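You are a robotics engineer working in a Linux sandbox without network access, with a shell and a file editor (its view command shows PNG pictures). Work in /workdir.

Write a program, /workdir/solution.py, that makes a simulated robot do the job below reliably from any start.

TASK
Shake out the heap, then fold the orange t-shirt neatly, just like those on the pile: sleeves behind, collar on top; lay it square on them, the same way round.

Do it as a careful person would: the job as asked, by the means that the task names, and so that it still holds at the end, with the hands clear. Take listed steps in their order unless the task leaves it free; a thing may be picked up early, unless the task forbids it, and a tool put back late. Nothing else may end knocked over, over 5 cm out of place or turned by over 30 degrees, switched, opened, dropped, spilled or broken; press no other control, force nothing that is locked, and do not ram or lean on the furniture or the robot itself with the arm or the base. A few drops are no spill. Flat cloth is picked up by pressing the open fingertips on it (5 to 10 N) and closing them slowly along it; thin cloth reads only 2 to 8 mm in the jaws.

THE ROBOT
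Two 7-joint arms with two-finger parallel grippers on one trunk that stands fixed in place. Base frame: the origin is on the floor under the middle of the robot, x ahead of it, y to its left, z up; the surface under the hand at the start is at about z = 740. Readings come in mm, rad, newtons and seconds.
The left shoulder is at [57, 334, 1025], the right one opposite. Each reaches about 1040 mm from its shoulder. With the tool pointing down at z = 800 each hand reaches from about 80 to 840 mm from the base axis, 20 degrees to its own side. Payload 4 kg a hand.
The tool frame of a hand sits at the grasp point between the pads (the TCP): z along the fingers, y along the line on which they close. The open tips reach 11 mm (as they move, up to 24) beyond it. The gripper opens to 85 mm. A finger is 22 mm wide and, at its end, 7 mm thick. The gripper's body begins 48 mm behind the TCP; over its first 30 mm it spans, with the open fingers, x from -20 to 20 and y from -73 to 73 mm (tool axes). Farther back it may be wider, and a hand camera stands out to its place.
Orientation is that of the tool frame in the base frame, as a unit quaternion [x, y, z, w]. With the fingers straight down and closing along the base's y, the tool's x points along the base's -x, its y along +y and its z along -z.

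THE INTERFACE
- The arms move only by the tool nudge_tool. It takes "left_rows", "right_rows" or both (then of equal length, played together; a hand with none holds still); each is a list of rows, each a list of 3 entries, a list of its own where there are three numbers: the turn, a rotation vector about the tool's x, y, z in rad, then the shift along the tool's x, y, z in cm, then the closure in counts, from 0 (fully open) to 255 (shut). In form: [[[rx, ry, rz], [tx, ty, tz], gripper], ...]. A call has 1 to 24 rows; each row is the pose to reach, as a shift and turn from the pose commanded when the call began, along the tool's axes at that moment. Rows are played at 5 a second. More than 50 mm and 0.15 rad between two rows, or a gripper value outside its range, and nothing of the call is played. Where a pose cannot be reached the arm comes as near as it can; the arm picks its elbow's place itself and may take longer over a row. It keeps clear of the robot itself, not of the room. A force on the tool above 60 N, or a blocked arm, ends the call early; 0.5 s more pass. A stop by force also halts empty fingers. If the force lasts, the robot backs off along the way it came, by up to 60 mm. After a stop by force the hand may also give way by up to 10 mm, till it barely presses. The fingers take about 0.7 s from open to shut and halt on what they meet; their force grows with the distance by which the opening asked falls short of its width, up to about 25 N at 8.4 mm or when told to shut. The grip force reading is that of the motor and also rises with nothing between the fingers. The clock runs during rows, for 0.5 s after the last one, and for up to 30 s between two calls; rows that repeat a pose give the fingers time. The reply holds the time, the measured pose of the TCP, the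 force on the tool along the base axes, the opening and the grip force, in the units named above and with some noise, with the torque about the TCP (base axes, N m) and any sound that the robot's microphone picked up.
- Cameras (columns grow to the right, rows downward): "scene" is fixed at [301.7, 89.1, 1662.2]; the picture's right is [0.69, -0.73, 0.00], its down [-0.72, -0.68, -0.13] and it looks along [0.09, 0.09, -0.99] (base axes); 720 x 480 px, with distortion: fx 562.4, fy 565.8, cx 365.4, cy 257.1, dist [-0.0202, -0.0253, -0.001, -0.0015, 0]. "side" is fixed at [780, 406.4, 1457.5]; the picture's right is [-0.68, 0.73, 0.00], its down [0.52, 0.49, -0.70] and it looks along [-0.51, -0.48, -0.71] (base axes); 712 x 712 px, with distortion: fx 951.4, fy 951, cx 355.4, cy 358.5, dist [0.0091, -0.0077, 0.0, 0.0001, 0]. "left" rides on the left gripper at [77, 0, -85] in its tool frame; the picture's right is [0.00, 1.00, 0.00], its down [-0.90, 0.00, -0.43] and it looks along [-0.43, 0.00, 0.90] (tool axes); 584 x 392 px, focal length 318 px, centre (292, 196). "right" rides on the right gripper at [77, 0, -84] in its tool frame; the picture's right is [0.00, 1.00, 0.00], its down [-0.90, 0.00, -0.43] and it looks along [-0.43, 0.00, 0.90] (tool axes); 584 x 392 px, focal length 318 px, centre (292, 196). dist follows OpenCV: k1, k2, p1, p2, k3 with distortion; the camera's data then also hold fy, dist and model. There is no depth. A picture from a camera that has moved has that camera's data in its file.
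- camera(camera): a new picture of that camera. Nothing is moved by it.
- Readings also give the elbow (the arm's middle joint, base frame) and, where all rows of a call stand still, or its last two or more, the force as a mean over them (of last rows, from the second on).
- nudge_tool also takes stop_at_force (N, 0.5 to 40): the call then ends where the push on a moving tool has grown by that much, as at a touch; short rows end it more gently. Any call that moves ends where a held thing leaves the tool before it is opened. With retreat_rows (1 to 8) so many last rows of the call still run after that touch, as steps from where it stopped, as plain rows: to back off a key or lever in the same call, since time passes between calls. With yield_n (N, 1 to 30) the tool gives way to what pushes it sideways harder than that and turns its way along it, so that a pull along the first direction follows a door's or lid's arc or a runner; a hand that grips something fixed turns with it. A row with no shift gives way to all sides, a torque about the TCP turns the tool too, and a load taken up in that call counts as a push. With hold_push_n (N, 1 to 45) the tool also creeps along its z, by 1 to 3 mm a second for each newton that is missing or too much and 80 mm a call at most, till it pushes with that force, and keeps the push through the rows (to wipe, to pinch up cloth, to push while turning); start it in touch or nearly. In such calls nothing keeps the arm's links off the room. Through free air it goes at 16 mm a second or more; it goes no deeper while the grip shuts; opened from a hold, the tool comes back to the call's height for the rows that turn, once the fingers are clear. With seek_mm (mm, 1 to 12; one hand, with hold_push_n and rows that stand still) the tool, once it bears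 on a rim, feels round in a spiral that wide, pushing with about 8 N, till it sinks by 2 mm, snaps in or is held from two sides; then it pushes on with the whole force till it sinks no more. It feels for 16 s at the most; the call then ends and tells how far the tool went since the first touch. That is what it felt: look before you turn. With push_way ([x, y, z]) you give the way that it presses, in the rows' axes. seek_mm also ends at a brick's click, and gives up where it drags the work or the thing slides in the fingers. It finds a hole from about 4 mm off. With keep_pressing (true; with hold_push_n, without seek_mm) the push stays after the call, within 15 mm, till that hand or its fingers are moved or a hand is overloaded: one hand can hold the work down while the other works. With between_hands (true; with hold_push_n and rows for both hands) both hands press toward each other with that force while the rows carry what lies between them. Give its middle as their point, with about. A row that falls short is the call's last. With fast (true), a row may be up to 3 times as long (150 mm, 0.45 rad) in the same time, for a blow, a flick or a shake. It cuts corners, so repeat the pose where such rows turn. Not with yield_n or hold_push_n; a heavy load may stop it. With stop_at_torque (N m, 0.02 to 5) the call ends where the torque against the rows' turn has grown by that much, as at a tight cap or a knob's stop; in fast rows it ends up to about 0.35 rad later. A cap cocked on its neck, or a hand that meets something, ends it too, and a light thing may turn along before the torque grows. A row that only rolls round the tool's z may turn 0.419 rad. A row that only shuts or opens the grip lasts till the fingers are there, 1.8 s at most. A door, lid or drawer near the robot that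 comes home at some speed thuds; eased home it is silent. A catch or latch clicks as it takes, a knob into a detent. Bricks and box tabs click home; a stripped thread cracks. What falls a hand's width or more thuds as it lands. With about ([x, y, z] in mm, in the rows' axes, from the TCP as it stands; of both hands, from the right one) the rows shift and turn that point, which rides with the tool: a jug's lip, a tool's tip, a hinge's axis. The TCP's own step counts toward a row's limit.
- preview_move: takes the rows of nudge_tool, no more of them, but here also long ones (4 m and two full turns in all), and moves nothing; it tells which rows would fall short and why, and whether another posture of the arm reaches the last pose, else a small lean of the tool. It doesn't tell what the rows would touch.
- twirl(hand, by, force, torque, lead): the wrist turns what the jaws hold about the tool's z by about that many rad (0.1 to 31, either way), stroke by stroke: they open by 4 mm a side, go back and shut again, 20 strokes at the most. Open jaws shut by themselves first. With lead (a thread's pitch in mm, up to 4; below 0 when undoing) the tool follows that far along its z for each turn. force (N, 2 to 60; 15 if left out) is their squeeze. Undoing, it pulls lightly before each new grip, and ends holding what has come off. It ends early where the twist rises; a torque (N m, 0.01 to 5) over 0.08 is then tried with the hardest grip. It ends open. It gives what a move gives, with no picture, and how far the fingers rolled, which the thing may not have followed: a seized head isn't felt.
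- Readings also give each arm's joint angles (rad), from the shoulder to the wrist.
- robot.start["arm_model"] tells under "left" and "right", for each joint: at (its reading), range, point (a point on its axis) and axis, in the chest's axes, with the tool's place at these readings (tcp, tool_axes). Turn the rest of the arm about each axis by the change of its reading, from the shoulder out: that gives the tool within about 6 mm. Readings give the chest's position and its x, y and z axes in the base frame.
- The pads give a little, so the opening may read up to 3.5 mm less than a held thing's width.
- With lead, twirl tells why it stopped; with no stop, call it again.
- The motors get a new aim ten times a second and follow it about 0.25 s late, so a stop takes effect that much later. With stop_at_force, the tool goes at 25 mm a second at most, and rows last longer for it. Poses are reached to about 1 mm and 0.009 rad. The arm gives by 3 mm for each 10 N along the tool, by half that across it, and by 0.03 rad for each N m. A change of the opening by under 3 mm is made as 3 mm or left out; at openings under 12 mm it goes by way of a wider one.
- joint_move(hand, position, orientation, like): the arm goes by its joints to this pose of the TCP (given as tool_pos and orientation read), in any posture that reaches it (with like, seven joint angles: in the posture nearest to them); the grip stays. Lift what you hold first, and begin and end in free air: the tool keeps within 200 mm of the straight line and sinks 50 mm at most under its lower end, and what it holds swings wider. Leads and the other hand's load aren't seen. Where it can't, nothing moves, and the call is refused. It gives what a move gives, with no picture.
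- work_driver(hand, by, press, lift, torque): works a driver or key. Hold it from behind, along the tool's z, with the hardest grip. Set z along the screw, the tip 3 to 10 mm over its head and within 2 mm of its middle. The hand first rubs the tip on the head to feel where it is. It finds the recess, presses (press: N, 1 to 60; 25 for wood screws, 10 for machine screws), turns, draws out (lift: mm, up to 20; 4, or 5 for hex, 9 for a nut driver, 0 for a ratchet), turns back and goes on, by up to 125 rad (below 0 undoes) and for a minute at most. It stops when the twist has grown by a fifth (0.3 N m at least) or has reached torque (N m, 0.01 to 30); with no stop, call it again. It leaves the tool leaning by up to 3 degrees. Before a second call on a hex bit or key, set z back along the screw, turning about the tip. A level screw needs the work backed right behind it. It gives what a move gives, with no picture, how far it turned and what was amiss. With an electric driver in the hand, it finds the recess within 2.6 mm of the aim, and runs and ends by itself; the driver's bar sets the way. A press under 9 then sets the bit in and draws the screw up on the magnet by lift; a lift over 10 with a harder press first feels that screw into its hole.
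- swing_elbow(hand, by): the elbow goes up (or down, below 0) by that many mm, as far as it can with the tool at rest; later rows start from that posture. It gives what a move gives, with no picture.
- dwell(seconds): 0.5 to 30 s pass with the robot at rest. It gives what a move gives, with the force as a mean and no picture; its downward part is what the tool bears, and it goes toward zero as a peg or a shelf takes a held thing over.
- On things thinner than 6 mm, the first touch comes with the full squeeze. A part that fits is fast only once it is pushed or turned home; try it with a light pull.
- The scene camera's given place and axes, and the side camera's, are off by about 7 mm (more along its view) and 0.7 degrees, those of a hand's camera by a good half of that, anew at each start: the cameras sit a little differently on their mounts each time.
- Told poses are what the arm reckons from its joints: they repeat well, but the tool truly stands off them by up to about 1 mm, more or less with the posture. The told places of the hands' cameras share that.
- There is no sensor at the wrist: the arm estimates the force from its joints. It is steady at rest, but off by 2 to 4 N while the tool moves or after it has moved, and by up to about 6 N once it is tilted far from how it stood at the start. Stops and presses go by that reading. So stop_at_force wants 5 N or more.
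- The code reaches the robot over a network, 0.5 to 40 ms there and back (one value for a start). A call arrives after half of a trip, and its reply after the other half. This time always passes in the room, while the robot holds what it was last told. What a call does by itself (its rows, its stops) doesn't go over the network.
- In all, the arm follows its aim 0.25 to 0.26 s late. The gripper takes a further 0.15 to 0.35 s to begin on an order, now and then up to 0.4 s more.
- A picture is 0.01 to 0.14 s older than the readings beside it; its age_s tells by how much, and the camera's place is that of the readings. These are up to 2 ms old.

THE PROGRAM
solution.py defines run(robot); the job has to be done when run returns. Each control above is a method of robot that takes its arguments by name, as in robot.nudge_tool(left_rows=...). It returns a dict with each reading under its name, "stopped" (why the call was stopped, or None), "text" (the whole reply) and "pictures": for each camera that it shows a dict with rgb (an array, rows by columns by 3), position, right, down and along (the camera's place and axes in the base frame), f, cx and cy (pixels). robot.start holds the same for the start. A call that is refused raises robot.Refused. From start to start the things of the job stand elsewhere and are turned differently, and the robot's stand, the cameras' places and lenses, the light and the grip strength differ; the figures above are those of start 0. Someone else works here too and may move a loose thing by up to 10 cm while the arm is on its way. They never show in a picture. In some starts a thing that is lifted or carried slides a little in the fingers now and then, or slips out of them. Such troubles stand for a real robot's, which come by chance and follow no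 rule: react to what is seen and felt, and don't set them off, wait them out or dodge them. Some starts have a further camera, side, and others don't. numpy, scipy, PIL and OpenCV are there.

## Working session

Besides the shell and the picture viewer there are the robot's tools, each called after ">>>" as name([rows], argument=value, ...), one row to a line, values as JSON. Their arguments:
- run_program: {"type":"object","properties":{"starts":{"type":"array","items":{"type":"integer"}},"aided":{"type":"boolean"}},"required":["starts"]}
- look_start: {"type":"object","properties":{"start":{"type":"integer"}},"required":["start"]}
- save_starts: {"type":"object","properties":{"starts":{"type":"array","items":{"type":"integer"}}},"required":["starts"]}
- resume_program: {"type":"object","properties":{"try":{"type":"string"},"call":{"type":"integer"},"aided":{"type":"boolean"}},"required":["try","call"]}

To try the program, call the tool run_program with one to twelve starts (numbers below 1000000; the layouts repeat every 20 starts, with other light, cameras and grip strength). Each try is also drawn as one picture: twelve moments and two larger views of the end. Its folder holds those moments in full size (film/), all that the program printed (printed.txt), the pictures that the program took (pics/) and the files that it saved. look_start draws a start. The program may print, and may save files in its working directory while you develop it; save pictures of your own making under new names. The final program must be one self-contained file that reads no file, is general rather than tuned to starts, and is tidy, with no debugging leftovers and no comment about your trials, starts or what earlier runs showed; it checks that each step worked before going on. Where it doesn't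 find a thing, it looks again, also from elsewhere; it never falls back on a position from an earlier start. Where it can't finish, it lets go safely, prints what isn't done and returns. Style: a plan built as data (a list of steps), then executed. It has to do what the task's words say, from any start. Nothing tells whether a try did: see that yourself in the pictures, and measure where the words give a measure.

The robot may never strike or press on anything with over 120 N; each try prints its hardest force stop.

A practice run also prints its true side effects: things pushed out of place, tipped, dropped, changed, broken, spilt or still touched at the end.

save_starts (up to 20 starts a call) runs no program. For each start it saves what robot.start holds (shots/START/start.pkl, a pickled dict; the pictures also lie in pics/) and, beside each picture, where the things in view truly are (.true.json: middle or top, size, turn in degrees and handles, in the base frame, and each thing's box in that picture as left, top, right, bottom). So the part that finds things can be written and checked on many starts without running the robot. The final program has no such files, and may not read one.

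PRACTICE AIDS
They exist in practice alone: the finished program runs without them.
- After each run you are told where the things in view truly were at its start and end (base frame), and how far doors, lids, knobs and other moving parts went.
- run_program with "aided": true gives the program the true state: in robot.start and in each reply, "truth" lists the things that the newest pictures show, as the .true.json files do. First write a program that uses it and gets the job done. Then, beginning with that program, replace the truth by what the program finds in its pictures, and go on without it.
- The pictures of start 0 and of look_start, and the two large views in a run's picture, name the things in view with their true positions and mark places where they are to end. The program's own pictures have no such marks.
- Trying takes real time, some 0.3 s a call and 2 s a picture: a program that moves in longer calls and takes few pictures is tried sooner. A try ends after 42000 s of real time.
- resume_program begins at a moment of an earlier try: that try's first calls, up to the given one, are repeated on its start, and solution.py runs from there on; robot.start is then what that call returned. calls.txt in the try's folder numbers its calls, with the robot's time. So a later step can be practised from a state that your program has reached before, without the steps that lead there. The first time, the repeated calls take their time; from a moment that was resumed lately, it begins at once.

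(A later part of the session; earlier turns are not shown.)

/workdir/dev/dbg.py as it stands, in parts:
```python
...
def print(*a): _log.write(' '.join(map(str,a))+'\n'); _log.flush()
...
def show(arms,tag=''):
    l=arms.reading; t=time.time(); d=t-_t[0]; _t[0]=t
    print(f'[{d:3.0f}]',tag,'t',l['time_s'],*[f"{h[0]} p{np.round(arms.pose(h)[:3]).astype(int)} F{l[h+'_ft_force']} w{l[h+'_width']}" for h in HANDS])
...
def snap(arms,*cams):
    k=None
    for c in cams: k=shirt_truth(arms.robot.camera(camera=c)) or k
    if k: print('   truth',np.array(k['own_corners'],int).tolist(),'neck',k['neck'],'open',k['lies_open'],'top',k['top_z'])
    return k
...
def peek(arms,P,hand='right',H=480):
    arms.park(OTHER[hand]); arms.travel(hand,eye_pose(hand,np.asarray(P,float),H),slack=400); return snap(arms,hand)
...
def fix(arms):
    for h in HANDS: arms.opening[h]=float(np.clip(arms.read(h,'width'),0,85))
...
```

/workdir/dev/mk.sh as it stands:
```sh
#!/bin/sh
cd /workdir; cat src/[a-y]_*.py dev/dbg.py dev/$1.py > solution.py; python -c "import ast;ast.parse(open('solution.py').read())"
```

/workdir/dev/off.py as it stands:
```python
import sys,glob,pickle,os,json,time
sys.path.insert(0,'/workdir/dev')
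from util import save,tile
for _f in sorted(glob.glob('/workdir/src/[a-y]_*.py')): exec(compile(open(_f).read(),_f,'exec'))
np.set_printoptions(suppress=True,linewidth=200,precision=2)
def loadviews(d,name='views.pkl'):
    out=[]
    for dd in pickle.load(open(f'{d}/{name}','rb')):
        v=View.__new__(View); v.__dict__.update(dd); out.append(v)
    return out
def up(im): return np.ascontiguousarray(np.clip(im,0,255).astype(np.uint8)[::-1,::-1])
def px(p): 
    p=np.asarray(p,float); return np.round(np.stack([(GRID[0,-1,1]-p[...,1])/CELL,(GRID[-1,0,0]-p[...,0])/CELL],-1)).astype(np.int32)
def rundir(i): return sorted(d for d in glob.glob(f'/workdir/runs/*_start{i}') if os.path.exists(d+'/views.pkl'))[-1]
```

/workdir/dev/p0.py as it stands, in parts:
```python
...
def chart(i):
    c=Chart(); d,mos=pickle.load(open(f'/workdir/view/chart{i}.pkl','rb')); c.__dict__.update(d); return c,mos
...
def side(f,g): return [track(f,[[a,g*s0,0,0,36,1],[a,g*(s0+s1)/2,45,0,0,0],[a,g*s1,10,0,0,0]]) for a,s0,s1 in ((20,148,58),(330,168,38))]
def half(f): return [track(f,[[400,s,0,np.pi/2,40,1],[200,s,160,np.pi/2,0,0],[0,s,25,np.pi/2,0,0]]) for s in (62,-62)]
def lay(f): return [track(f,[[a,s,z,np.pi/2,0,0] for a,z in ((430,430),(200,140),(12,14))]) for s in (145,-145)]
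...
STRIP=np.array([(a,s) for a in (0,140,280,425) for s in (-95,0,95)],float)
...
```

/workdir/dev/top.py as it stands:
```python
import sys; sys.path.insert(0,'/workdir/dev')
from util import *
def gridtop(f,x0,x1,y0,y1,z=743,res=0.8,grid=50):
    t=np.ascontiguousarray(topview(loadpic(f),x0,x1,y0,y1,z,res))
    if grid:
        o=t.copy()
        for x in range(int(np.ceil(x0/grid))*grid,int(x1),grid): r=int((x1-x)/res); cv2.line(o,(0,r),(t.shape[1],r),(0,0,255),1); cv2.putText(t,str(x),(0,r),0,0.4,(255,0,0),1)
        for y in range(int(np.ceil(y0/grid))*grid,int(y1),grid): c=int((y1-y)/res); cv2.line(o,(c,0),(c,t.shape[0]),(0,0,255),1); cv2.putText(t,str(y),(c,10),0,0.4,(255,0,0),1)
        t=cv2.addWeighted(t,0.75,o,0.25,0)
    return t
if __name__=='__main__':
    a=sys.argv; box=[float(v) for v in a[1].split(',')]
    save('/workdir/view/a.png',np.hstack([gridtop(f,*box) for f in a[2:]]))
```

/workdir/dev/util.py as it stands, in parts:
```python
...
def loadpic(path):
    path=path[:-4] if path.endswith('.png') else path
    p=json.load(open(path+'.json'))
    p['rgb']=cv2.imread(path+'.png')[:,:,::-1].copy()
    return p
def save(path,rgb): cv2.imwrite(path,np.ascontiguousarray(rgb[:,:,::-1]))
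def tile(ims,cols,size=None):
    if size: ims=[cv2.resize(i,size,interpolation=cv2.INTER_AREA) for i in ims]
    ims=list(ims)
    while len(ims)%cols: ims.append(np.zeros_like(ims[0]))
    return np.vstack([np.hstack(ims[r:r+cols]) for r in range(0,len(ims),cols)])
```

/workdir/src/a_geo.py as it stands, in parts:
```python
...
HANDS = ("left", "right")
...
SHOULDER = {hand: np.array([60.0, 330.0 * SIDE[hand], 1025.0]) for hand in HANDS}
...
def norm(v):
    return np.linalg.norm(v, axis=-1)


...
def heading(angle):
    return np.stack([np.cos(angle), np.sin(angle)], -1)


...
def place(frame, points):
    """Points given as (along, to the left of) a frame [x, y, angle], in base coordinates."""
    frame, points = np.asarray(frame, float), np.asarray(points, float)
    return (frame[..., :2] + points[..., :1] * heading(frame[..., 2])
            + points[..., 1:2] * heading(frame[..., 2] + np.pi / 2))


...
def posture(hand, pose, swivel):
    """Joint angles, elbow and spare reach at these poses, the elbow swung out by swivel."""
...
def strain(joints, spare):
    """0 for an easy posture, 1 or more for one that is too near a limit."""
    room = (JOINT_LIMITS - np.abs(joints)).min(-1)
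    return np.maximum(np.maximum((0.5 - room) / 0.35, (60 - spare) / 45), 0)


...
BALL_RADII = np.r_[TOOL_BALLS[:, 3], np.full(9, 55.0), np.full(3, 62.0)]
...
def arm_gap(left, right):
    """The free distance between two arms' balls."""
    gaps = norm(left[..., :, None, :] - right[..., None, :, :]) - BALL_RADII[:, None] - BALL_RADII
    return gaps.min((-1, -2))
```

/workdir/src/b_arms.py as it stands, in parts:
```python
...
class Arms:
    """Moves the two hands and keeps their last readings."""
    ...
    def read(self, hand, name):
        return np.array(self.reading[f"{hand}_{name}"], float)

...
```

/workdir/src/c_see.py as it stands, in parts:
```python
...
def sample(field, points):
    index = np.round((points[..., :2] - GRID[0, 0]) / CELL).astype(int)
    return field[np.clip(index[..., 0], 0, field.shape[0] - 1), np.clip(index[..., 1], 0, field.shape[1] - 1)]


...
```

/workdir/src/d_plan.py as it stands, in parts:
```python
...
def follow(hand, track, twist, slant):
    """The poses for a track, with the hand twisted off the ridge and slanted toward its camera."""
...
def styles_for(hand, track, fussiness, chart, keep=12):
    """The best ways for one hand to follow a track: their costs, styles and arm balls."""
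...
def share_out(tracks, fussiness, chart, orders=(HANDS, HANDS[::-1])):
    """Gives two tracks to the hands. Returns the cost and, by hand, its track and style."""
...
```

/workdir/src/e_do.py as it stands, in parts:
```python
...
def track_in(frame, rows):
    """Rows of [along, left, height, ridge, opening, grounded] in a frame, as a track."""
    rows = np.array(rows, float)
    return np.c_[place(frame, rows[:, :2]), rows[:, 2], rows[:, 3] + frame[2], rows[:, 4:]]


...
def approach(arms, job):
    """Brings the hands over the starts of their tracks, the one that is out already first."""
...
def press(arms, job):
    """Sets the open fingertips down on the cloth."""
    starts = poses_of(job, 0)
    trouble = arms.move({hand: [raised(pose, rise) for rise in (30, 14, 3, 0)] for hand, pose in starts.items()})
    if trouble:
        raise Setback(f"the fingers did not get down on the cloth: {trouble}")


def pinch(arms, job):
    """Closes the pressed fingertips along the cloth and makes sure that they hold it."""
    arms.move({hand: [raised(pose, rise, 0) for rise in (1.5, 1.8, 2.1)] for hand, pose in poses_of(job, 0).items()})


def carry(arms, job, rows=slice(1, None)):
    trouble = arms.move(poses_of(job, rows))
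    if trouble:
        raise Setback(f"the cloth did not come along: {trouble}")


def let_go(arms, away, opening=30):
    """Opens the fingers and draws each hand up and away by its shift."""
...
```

View /workdir/view/a.png

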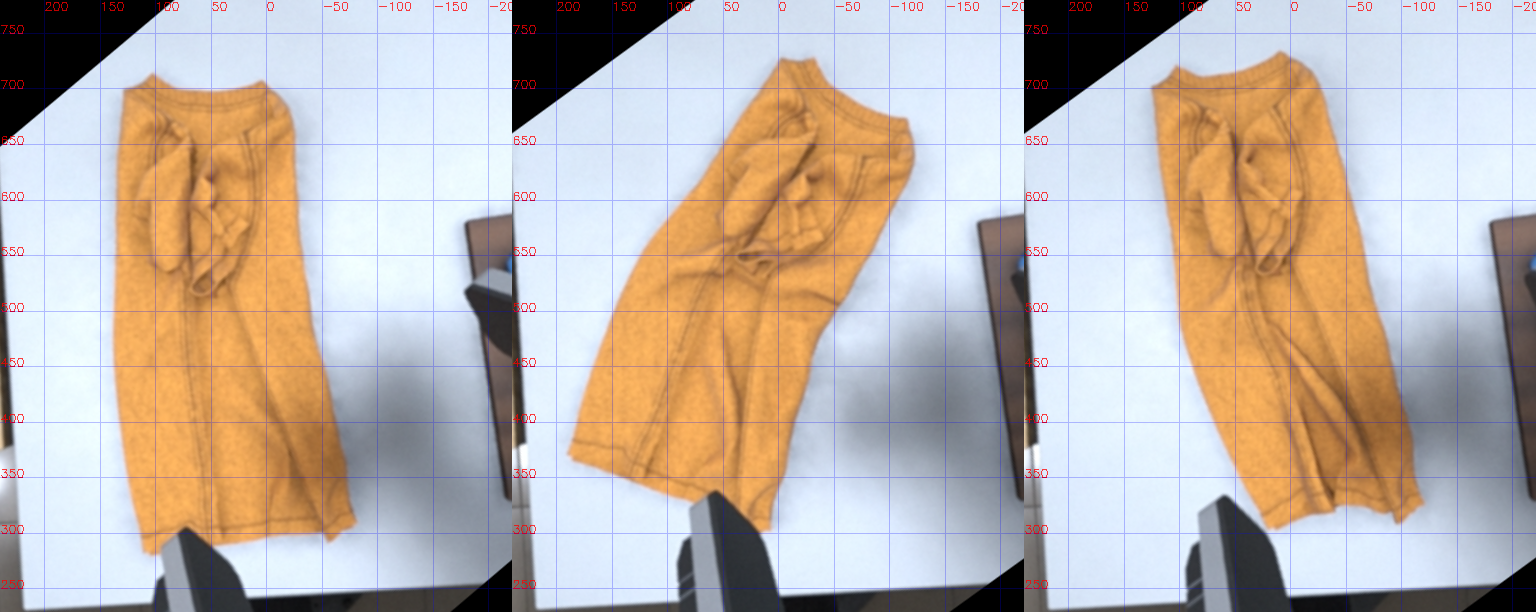

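```bash
cd /workdir; cat > dev/p2.py <<'E'
__name__='x'; exec(open('/workdir/dev/p0.py').read())
BODY=np.array([(a,s) for a,w in ((0,160),(130,160),(260,165),(330,185),(400,110),(425,50)) for s in (-w,0,w)],float)
for i in map(int,sys.argv[1:]):
    ch,mos=chart(i); t=time.time()
    F=np.stack(np.meshgrid(np.arange(100,1000,25.),np.arange(-900,900,25.),np.radians(np.arange(-180,180,10.)),indexing='ij'),-1).reshape(-1,3)
    mid=place(F,[210,0]); F=F[np.maximum(*[norm(mid-SHOULDER[h][:2]) for h in HANDS])<1060]
    rm=sample(ch.room,place(F[:,None],BODY)).min(-1); rs=sample(ch.room,place(F[:,None],STRIP)).min(-1)
    A=F[rm>0]; B=F[rs>0]; rm=rm[rm>0]
    cl=np.array([share_out(lay(f),0,ch,[HANDS])[0] for f in A]); k=cl<99; A,cl,rm=A[k],cl[k],rm[k]
    B=B[np.isin(B[:,2],A[:,2])]
    chf=np.array([share_out(half(f),2,ch)[0] for f in B]); k=chf<99; B,chf=B[k],chf[k]
    D=norm(A[:,None,:2]-B[:,:2]); tot=cl[:,None]+chf+D/60+100*(A[:,None,2]!=B[:,2])+(np.maximum(15-rm,0)/15)[:,None]**2
    print(i,len(A),len(B),f'{time.time()-t:.0f}s')
    for name,tt in (('slide',tot),('none',tot+100*(D>0))):
        a,b=np.unravel_index(tt.argmin(),tt.shape)
        if tt[a,b]>99: print('   ',name,'-'); continue
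        c,job=share_out(half(B[b]),2,ch)
        print('   ',name,A[a,:2],round(np.degrees(A[a,2])),'room',round(rm[a]),'lay',round(cl[a],2),'shift',B[b,:2]-A[a,:2],'half',round(chf[b],2),{h[0]:j[1] for h,j in job.items()},'sides',[round(share_out(side(A[a],g),1,ch)[0],2) for g in (1,-1)])
E
(python dev/p2.py 5 6 9 2 1 > /tmp/o1 &  python dev/p2.py 14 15 17 18 16 > /tmp/o2; wait); cat /tmp/o1 /tmp/o2
```

```text
5 5 0 1s
14 41 41 2s
    slide [ 375. -525.] 10 room 19 lay 0.19 shift [-25.  25.] half 3.57 {'l': array([-2.62,  0.  ,  0.45]), 'r': array([-3.14,  0.  ,  0.45])} sides [np.float64(1.06), 100.0]
    none [ 375. -500.] 10 room 8 lay 0.18 shift [0. 0.] half 4.47 {'l': array([-2.62,  0.  ,  0.45]), 'r': array([-2.88,  0.  ,  0.45])} sides [np.float64(1.27), 100.0]
15 25 13 1s
    slide [ 325. -625.] 40 room 15 lay 0.29 shift [0. 0.] half 1.5 {'l': array([-2.88,  0.  ,  0.45]), 'r': array([ 2.88, -0.3 ,  0.45])} sides [np.float64(1.91), 100.0]
    none [ 325. -625.] 40 room 15 lay 0.29 shift [0. 0.] half 1.5 {'l': array([-2.88,  0.  ,  0.45]), 'r': array([ 2.88, -0.3 ,  0.45])} sides [np.float64(1.91), 100.0]
17 20 10 1s
    slide [ 400. -650.] 40 room 17 lay 0.25 shift [-25.  25.] half 0.78 {'l': array([-3.14,  0.  ,  0.  ]), 'r': array([-3.14,  0.  ,  0.45])} sides [np.float64(0.97), 100.0]
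    none [ 400. -650.] 40 room 17 lay 0.25 shift [0. 0.] half 1.37 {'l': array([-3.14,  0.  ,  0.  ]), 'r': array([-3.14,  0.  ,  0.45])} sides [np.float64(0.97), 100.0]
18 103 120 4s
    slide [375. 575.] -50 room 20 lay 0.28 shift [0. 0.] half 0.65 {'l': array([ 0.26, -0.3 ,  0.45]), 'r': array([0.  , 0.  , 0.45])} sides [100.0, np.float64(1.15)]
    none [375. 575.] -50 room 20 lay 0.28 shift [0. 0.] half 0.65 {'l': array([ 0.26, -0.3 ,  0.45]), 'r': array([0.  , 0.  , 0.45])} sides [100.0, np.float64(1.15)]
16 190 190 17s
    slide [700. 175.] -100 room 10 lay 0.27 shift [-50.  25.] half 0.78 {'l': array([-3.14, -0.3 ,  0.45]), 'r': array([0.  , 0.  , 0.45])} sides [np.float64(1.34), np.float64(0.18)]
    none [ 650. -250.] 90 room 6 lay 0.27 shift [0. 0.] half 2.14 {'l': array([-3.14,  0.  ,  0.45]), 'r': array([ 0.  , -0.3 ,  0.45])} sides [np.float64(0.18), np.float64(1.15)]Traceback (most recent call last):
  File "/workdir/dev/p2.py", line 15, in <module>
    a,b=np.unravel_index(tt.argmin(),tt.shape)
                         ~~~~~~~~~^^
ValueError: attempt to get argmin of an empty sequence
```

```bash
cd /workdir; python dev/p2.py 6 9 2 1 > /tmp/o1 2>&1 & cat > /tmp/p3.py <<'E'
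__name__='x'; exec(open('/workdir/dev/p0.py').read())
BODY=np.array([(a,s) for a,w in ((0,160),(130,160),(260,165),(330,185),(400,110),(425,50)) for s in (-w,0,w)],float)
ims=[]
for i in (5,6):
    ch,mos=chart(i)
    F=np.stack(np.meshgrid(np.arange(100,1000,25.),np.arange(-900,900,25.),np.radians(np.arange(-180,180,10.)),indexing='ij'),-1).reshape(-1,3)
    mid=place(F,[210,0]); F=F[np.maximum(*[norm(mid-SHOULDER[h][:2]) for h in HANDS])<1060]
    rm=sample(ch.room,place(F[:,None],BODY)).min(-1); rs=sample(ch.room,place(F[:,None],STRIP)).min(-1)
    im=up(mos)
    for f in F[rm>-15]:
        c=share_out(lay(f),0,ch,[HANDS])[0]
        if c<99: cv2.arrowedLine(im,px(f[:2]),px(place(f,[420,0])),(255,0,0),1,tipLength=0.05)
    for f in F[rs>-10]:
        c=share_out(half(f),2,ch)[0]
        if c<99:
            cv2.arrowedLine(im,px(f[:2]),px(place(f,[420,0])),(0,0,255),1,tipLength=0.05)
            if i==5: print(f[:2],round(np.degrees(f[2])),round(c,1),end='; ')
    for h in HANDS: cv2.circle(im,px(SHOULDER[h][:2]),30,(255,255,0),2)
    cv2.circle(im,px(SHOULDER['left'][:2]),500,(255,255,0),1)
    ims.append(im[:,330:])
save('/workdir/view/a.png',np.hstack(ims))
E
python /tmp/p3.py; wait; cat /tmp/o1
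```

```text
[ 450. -375.] -140 6.5; [ 450. -375.] -130 6.0; [ 475. -425.] -150 5.0; [ 475. -400.] -140 5.2; [ 475. -375.] -140 3.4; [ 475. -375.] -130 5.0; [ 475. -350.] -140 2.8; [ 475. -350.] -130 3.9; [ 500. -425.] -150 4.2; [ 500. -400.] -140 4.4; [ 500. -375.] -140 3.5; [ 500. -350.] -140 3.4; [ 525. -475.] -160 2.5; [ 525. -450.] -150 3.6; [ 525. -425.] -150 2.1; [ 525. -425.] -140 4.5; [ 525. -400.] -150 2.1; [ 525. -400.] -140 3.2; [ 525. -375.] -140 4.1; [ 550. -600.] -180 3.1; [ 550. -500.] -160 3.2; [ 550. -475.] -160 2.4; [ 550. -450.] -150 3.1; [ 550. -425.] -150 2.2; [ 550. -425.] -140 4.2; [ 550. -400.] -140 4.4; [ 575. -550.] -170 2.3; [ 575. -525.] -170 1.7; [ 575. -500.] -160 2.0; [ 575. -475.] -160 2.6; [ 575. -475.] -150 4.3; [ 600. -575.] -180 3.8; [ 600. -575.] -170 4.0; [ 600. -550.] -170 2.2; [ 600. -525.] -160 3.3; [ 600. -500.] -150 4.9; [ 625. -550.] -160 4.7; 6 20 14 1s
    slide [ 475. -650.] 50 room 22 lay 0.39 shift [-25.  25.] half 1.1 {'l': array([-3.14,  0.  ,  0.  ]), 'r': array([-2.88,  0.  ,  0.45])} sides [np.float64(0.72), 100.0]
    none [ 450. -625.] 40 room 17 lay 0.95 shift [0. 0.] half 1.36 {'l': array([-3.14,  0.  ,  0.45]), 'r': array([-3.14,  0.  ,  0.45])} sides [np.float64(1.05), 100.0]
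9 168 172 6s
    slide [ 450. -600.] 40 room 13 lay 0.36 shift [0. 0.] half 0.8 {'l': array([-3.14,  0.  ,  0.  ]), 'r': array([-2.88,  0.  ,  0.45])} sides [np.float64(0.86), 100.0]
    none [ 450. -600.] 40 room 13 lay 0.36 shift [0. 0.] half 0.8 {'l': array([-3.14,  0.  ,  0.  ]), 'r': array([-2.88,  0.  ,  0.45])} sides [np.float64(0.86), 100.0]
2 132 146 13s
    slide [500. 175.] -20 room 12 lay 0.31 shift [-25.   0.] half 4.24 {'l': array([-1.05,  0.  ,  0.45]), 'r': array([-0.52,  0.3 ,  0.45])} sides [np.float64(2.83), np.float64(1.29)]
    none [500. 175.] -20 room 12 lay 0.31 shift [0. 0.] half 4.69 {'l': array([-1.05,  0.  ,  0.45]), 'r': array([-0.52,  0.3 ,  0.9 ])} sides [np.float64(2.83), np.float64(1.29)]
1 361 343 32s
    slide [ 700. -125.] 100 room 10 lay 0.28 shift [-25.   0.] half 0.81 {'l': array([-3.14,  0.  ,  0.45]), 'r': array([ 0.26, -0.3 ,  0.45])} sides [np.float64(0.18), np.float64(1.05)]
    none [ 700. -150.] 100 room 6 lay 0.26 shift [0. 0.] half 1.36 {'l': array([-3.14,  0.  ,  0.45]), 'r': array([ 0.  , -0.3 ,  0.45])} sides [np.float64(0.18), np.float64(1.03)]
```

View /workdir/view/a.png

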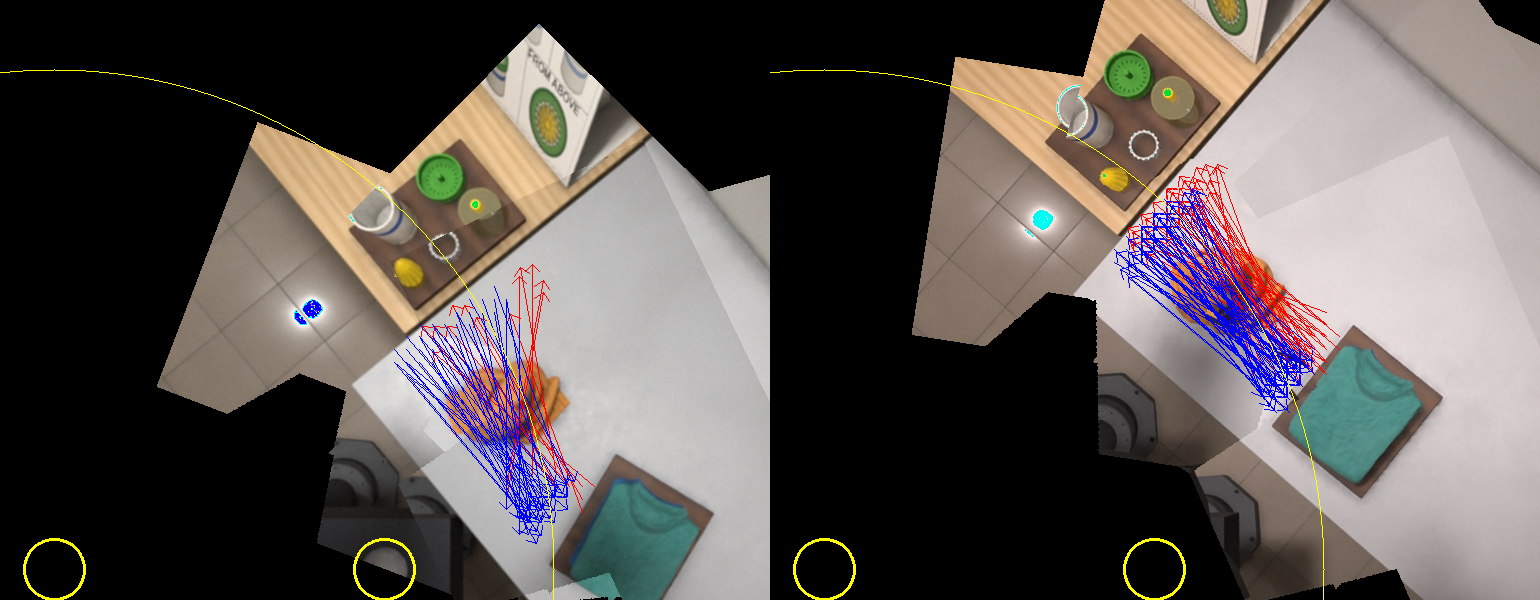

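```bash
cd /workdir; cat > /tmp/p4.py <<'E'
__name__='x'; exec(open('/workdir/dev/p0.py').read())
ch,mos=chart(5)
for f in ([210,-690,40],[240,-690,40],[240,-660,30],[260,-690,40],[280,-700,40],[200,-650,30]):
    f=np.array([f[0],f[1],np.radians(f[2])]); tr=half(f)
    print(f,sample(ch.room,place(f,STRIP)).min())
    r={h:styles_for(h,t,2,ch,keep=40) for h,t in zip(HANDS,tr)}
    for h,t in zip(HANDS,tr):
        c,st,b=r[h]; q=follow(h,t,*st[0][:2]); j,e,sp=posture(h,q,st[0][2])
        print('  ',h,c[:3],st[0],'r',norm(t[:,:2]-SHOULDER[h][:2]),'lean',norm(q[:,4:6]),'spare',sp,'strain',strain(j,sp),(c<99).sum())
    g=arm_gap(r['left'][2][:,None],r['right'][2]); ok=(r['left'][0][:,None]<99)&(r['right'][0]<99)
    gm=np.where(ok,g.min(-1),-999); i,j=np.unravel_index(gm.argmax(),gm.shape); print('   best gap',g[i,j],r['left'][1][i],r['right'][1][j],r['left'][0][i],r['right'][0][j])
    L,R=r['left'][2][i],r['right'][2][j]; G=norm(L[:,:,None]-R[:,None])-BALL_RADII[:,None]-BALL_RADII; print('   pairs',[np.unravel_index(x.argmin(),x.shape) for x in G])
E
python /tmp/p4.py | sed 's/np.int64//g'
```

```text
[ 210.  -690.     0.7] 14.0
   left [0.58 0.62 0.68] [-3.14  0.    0.  ] r [827.83 884.08 978.72] lean [0.47 0.71 1.05] spare [54.29 53.88 40.38] strain [0.13 0.14 0.44] 27
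   right [0.68 0.73 0.8 ] [ 2.88 -0.3   0.45] r [518.55 442.15 449.55] lean [0.3 0.3 0.3] spare [145.56 167.44 183.55] strain [0. 0. 0.] 40
   best gap [ 73.92  83.26 -34.02] [-3.14  0.    0.  ] [ 2.88 -0.3   0.45] 0.5771034597127994 0.6766713083971272
   pairs [((4), (5)), ((7), (15)), ((8), (18))]
[ 240.  -690.     0.7] -9.993799
   left [0.76 0.79 0.87] [-3.14  0.    0.  ] r [843.33 893.48 982.55] lean [0.52 0.74 1.05] spare [54.24 53.91 36.58] strain [0.13 0.14 0.52] 27
   right [1.82 1.84 1.88] [-2.36  0.3   0.45] r [547.33 465.81 463.02] lean [0.3 0.3 0.3] spare [282.28 302.34 313.53] strain [0. 0. 0.] 40
   best gap [ 14.97  51.06 -13.55] [-3.14  0.    0.45] [-2.36  0.3   0.45] 0.7886991649754225 1.8179778288165882
   pairs [((4), (5)), ((4), (5)), ((8), (18))]
[ 240.   -660.      0.52] -36.399994
   left [1.87 1.9  1.95] [-2.62  0.    0.45] r [887.46 896.23 948.09] lean [0.82 0.75 0.95] spare [54.57 53.92 55.91] strain [0.12 0.14 0.09] 24
   right [1.68 1.73 1.75] [ 2.36 -0.3   0.45] r [586.9  477.59 437.88] lean [0.3 0.3 0.3] spare [133.62 177.56 217.87] strain [0. 0. 0.] 40
   best gap [91.32 99.86 -9.66] [-2.62  0.    0.45] [ 2.36 -0.3   0.45] 1.8658800812974259 1.6785055739051373
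   pairs [((2), (2)), ((0), (2)), ((8), (18))]
[ 260.  -690.     0.7] -25.199997
   left [1.29 1.3  1.32] [-2.88  0.    0.  ] r [854.09 900.24 985.6 ] lean [0.61 0.76 1.05] spare [54.3  53.93 33.55] strain [0.13 0.13 0.59] 21
   right [1.92 1.97 2.03] [-3.14  0.    0.45] r [566.59 481.98 472.84] lean [0. 0. 0.] spare [166.59 209.96 256.58] strain [0. 0. 0.] 40
   best gap [52.74 77.01  0.35] [-2.88  0.    0.45] [-3.14  0.    0.45] 1.3026319505337247 1.9184958709046545
   pairs [((4), (5)), ((4), (5)), ((8), (18))]
[ 280.  -700.     0.7] -33.987595
   left [2.78 3.04 3.08] [-2.88  0.3   0.9 ] r [873.46 916.71 998.88] lean [0.99 1.09 1.28] spare [105.26 106.95  32.09] strain [0.   0.   0.62] 23
   right [2.24 2.28 2.31] [ 2.88 -0.3   0.45] r [588.54 504.09 491.76] lean [0.3 0.3 0.3] spare [ 77.36 111.83 142.18] strain [0. 0. 0.] 40
   best gap [ 99.61 102.82  17.38] [-2.88  0.    0.9 ] [ 2.88 -0.3   0.45] 3.1435484327165 2.2434379970108296
   pairs [((0), (0)), ((0), (0)), ((8), (18))]
[ 200.   -650.      0.52] -12.7876
   left [0.48 0.5  0.58] [-2.88  0.    0.45] r [857.27 873.17 932.7 ] lean [0.58 0.67 0.87] spare [54.23 53.86 55.62] strain [0.13 0.14 0.1 ] 28
   right [0.6  0.66 0.72] [ 2.88 -0.3   0.45] r [545.79 439.76 410.96] lean [0.3 0.3 0.3] spare [128.59 177.07 222.99] strain [0. 0. 0.] 40
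   best gap [ 89.39 101.12 -29.82] [-2.88  0.    0.45] [ 2.88 -0.3   0.45] 0.48040447931557145 0.5994746039653627
   pairs [((4), (5)), ((0), (0)), ((8), (18))]
```

```bash
cd /workdir; cat > dev/x4.py <<'E'
def half_track(f,top,s,ridge,D,w):
    rows=[[top,s,0,ridge,w,1]]
    r=(top-8)/2
    for t in np.linspace(0,1,11)[1:]:
        p=0.25*(1-np.cos(np.pi*t))+0.5*t
        rows.append([top-2*r*p+D*min(1,t*4)+0,s,5+16*t+0.8*r*np.sin(np.pi*t),ridge,0,0])
    return track_in(f,rows)
def run(robot):
    arms=Arms(robot); fix(arms); f=np.array([272.,-2,0.])
    tr=[half_track(f,400,g*55,g*np.radians(-35),0,32) for g in (1,-1)]
    for t in tr: t[1:,0]+=np.array([50,85,85,80,70,60,60,60,60,60])
    c,job=share_out(tr,20,NoChart,[HANDS]); print(c,{h:j[1] for h,j in job.items()})
    approach(arms,job); show(arms,'hover'); press(arms,job); show(arms,'pressed'); pinch(arms,job); show(arms,'pinched'); snap(arms,'side')
    carry(arms,job,slice(1,4)); snap(arms,'side'); carry(arms,job,slice(4,None)); show(arms,'over'); snap(arms,'side')
    let_go(arms,{h:-40*heading(f[2]) for h in HANDS},22); show(arms,'free')
    peek(arms,place(f,[170,0]),H=420); snap(arms,'side')
E
dev/mk.sh x4
```

```text
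(no output)
```

>>> resume_program(try="008_start0", call=75, aided=true)

```text
start 0: the program crashed; ended at 92 s after 0 calls; force stops 0; side effects: none; picture: runs/024_start0/film.png
truly, at the start (base frame, mm): small orange t-shirt middle [448.0, 87.0, 772.0], its own corners (two of the hem, then the upper outer ends) [[527.0, 85.0, 741.0], [454.0, 83.0, 741.0], [408.0, 190.0, 741.0], [496.0, 6.0, 741.0]], the middle of its top edge [366.0, 118.0, 745.0], 20% lying open; squeezer cover middle [641.0, 326.0, 785.0], turned -87.0 degrees; pip ring middle [538.0, 324.0, 759.0], turned -87.0 degrees; squeezer cone middle [451.0, 319.0, 773.0], turned -87.0 degrees; squeezer beaker middle [490.0, 425.0, 787.0], turned -87.0 degrees; squeezer board middle [553.0, 381.0, 746.0], turned -87.0 degrees; squeezer strainer middle [615.0, 438.0, 765.0], turned -87.0 degrees; folded teal t-shirt middle [461.0, -328.0, 783.0], turned -82.0 degrees; folded blue t-shirt middle [472.0, -320.0, 762.0], turned -85.0 degrees; linen board middle [465.0, -322.0, 746.0], turned -84.0 degrees; citrus squeezer leaflet middle [890.0, 505.0, 873.0], turned -87.0 degrees
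truly, at the end (base frame, mm): small orange t-shirt middle [491.0, 0.0, 748.0], its own corners (two of the hem, then the upper outer ends) [[262.0, -58.0, 758.0], [274.0, 19.0, 756.0], [571.0, 43.0, 756.0], [559.0, -19.0, 753.0]], the middle of its top edge [692.0, 3.0, 742.0], 51% lying open; squeezer beaker middle [490.0, 425.0, 787.0], turned -87.0 degrees; squeezer cone middle [451.0, 319.0, 773.0], turned -87.0 degrees; pip ring middle [538.0, 324.0, 759.0], turned -87.0 degrees; squeezer board middle [553.0, 381.0, 746.0], turned -87.0 degrees; squeezer strainer middle [615.0, 438.0, 765.0], turned -87.0 degrees; squeezer cover middle [641.0, 326.0, 785.0], turned -87.0 degrees; folded teal t-shirt middle [465.0, -317.0, 783.0], turned -80.0 degrees
Traceback (most recent call last):
  File "solution.py", line 566, in run
    c,job=share_out(tr,20,NoChart,[HANDS]); print(c,{h:j[1] for h,j in job.items()})
                                                                       ^^^^^^^^^
AttributeError: 'NoneType' object has no attribute 'items'
```

```bash
cd /workdir; d=$(ls -d runs/* | tail -1); cat $d/log.txt; python - $d <<'E'
import sys; sys.path.insert(0,'/workdir/dev')
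from top import *
d=sys.argv[1]
ims=[cv2.resize(loadpic(f)['rgb'],(400,400),interpolation=cv2.INTER_AREA) for f in sorted(glob.glob(d+'/pics/*side.png'))[-4:]]
ims+=[gridtop(f,250,610,-180,180,765,0.9) for f in (sorted(glob.glob(d+'/pics/*right.png'))[-1],sorted(glob.glob('/workdir/runs/011_start0/pics/*right.png'))[-1])]
save('/workdir/view/a.png',tile(ims,3))
E
```

```text
Traceback (most recent call last):
  File "<stdin>", line 5, in <module>
IndexError: list index out of range
```

View /workdir/view/a.png

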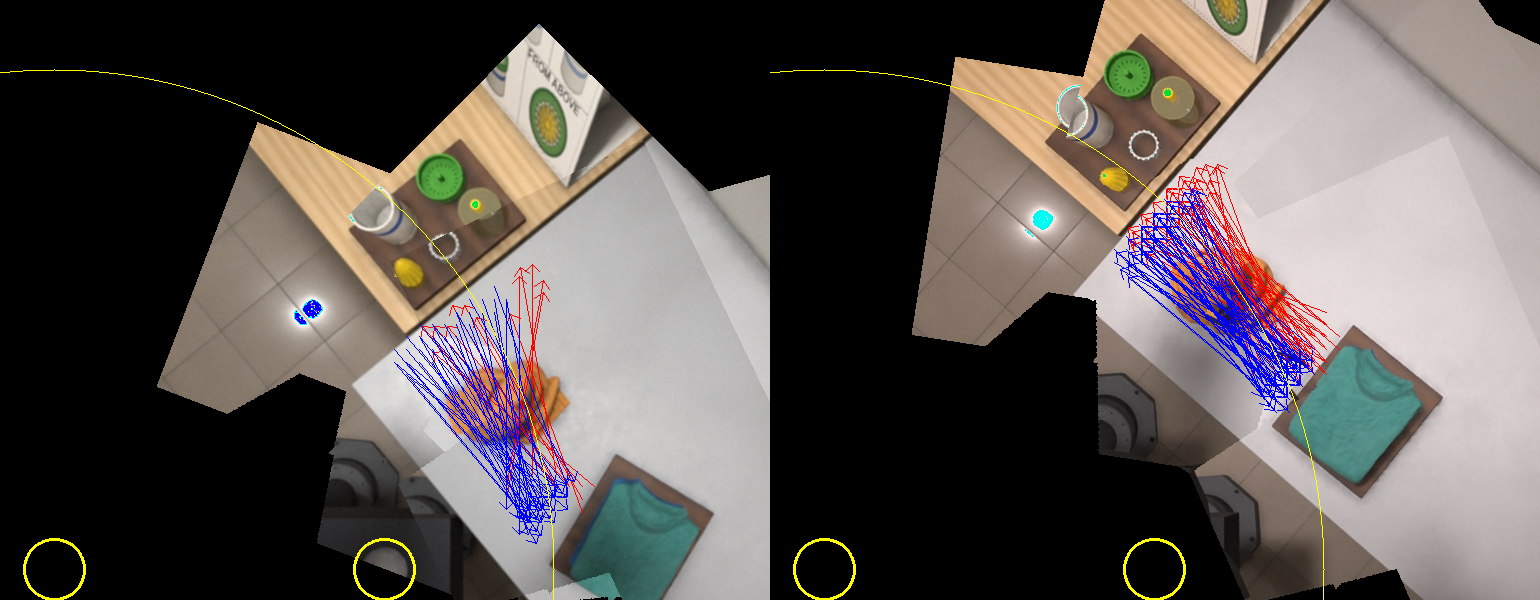

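```bash
cd /workdir; ls -la . src dev; wc -l src/*.py dev/*.py; cat dev/mk.sh
```

```text
.:
total 64
drwxr-xr-x  9 agent agent  4096 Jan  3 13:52 .
drwxr-xr-x 22 root  root   4096 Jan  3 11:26 ..
drwxr-xr-x  2 agent agent  4096 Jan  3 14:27 dev
drwxr-xr-x  2 agent agent  4096 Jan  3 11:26 pics
drwxr-xr-x 56 agent agent  4096 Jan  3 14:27 runs
drwxr-xr-x 22 agent agent  4096 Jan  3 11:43 shots
-rw-r--r--  1 agent agent 26641 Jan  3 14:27 solution.py
drwxr-xr-x  2 agent agent  4096 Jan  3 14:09 src
drwxr-xr-x  3 agent agent  4096 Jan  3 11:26 start0
drwxr-xr-x  2 agent agent  4096 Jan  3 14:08 view

dev:
total 160
drwxr-xr-x 2 agent agent 4096 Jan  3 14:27 .
drwxr-xr-x 9 agent agent 4096 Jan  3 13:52 ..
-rw-r--r-- 1 agent agent  668 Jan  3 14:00 charts.py
-rw-r--r-- 1 agent agent 1846 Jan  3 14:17 dbg.py
-rw-r--r-- 1 agent agent  831 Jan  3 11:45 e1.py
-rw-r--r-- 1 agent agent  914 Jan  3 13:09 e10.py
-rw-r--r-- 1 agent agent  577 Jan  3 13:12 e11.py
-rw-r--r-- 1 agent agent 1019 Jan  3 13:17 e12.py
-rw-r--r-- 1 agent agent  828 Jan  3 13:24 e13.py
-rw-r--r-- 1 agent agent  937 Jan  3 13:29 e14.py
-rw-r--r-- 1 agent agent  679 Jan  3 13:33 e15.py
-rw-r--r-- 1 agent agent 1099 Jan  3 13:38 e16.py
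-rw-r--r-- 1 agent agent  867 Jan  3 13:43 e17.py
-rw-r--r-- 1 agent agent 1601 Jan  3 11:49 e2.py
-rw-r--r-- 1 agent agent 2898 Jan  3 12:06 e3.py
-rw-r--r-- 1 agent agent 1224 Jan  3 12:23 e4.py
-rw-r--r-- 1 agent agent 1188 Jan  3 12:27 e5.py
-rw-r--r-- 1 agent agent 1529 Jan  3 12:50 e6.py
-rw-r--r-- 1 agent agent  479 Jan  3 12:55 e7.py
-rw-r--r-- 1 agent agent  303 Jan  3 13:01 e8.py
-rw-r--r-- 1 agent agent  317 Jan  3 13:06 e9.py
-rw-r--r-- 1 agent agent  678 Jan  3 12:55 kin.py
-rw-r--r-- 1 agent agent 1000 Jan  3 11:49 layouts.py
-rw-r--r-- 1 agent agent 3096 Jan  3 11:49 lib0.py
-rw-r--r-- 1 agent agent 7457 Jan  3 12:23 lib1.py
-rw-r--r-- 1 agent agent 3798 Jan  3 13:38 lib1b.py
-rwxr-xr-x 1 agent agent  139 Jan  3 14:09 mk.sh
-rw-r--r-- 1 agent agent  787 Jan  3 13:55 off.py
-rw-r--r-- 1 agent agent 1397 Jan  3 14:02 p0.py
-rw-r--r-- 1 agent agent 1134 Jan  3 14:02 p1.py
-rw-r--r-- 1 agent agent 1461 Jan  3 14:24 p2.py
-rw-r--r-- 1 agent agent 1113 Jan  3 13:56 s1.py
-rw-r--r-- 1 agent agent  936 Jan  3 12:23 show.py
-rw-r--r-- 1 agent agent  779 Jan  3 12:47 top.py
-rw-r--r-- 1 agent agent 1411 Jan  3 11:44 util.py
-rw-r--r-- 1 agent agent  703 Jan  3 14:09 x1.py
-rw-r--r-- 1 agent agent  542 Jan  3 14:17 x2.py
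-rw-r--r-- 1 agent agent  726 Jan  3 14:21 x3.py
-rw-r--r-- 1 agent agent  968 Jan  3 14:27 x4.py

src:
total 40
drwxr-xr-x 2 agent agent 4096 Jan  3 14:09 .
drwxr-xr-x 9 agent agent 4096 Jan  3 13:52 ..
-rw-r--r-- 1 agent agent 4940 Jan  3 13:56 a_geo.py
-rw-r--r-- 1 agent agent 4509 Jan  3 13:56 b_arms.py
-rw-r--r-- 1 agent agent 7415 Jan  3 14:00 c_see.py
-rw-r--r-- 1 agent agent 4096 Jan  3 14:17 d_plan.py
-rw-r--r-- 1 agent agent 2867 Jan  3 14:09 e_do.py
  126 src/a_geo.py
   94 src/b_arms.py
  149 src/c_see.py
   78 src/d_plan.py
   69 src/e_do.py
   14 dev/charts.py
   38 dev/dbg.py
   14 dev/e1.py
   16 dev/e10.py
   10 dev/e11.py
   19 dev/e12.py
   14 dev/e13.py
   15 dev/e14.py
   12 dev/e15.py
   17 dev/e16.py
   17 dev/e17.py
   27 dev/e2.py
   52 dev/e3.py
   18 dev/e4.py
   19 dev/e5.py
   27 dev/e6.py
   10 dev/e7.py
    5 dev/e8.py
    5 dev/e9.py
   14 dev/kin.py
   18 dev/layouts.py
   66 dev/lib0.py
  140 dev/lib1.py
   70 dev/lib1b.py
   14 dev/off.py
   20 dev/p0.py
   17 dev/p1.py
   18 dev/p2.py
   20 dev/s1.py
   15 dev/show.py
   13 dev/top.py
   31 dev/util.py
    8 dev/x1.py
    8 dev/x2.py
   11 dev/x3.py
   16 dev/x4.py
 1364 total
#!/bin/sh
cd /workdir; cat src/[a-y]_*.py dev/dbg.py dev/$1.py > solution.py; python -c "import ast;ast.parse(open('solution.py').read())"
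```

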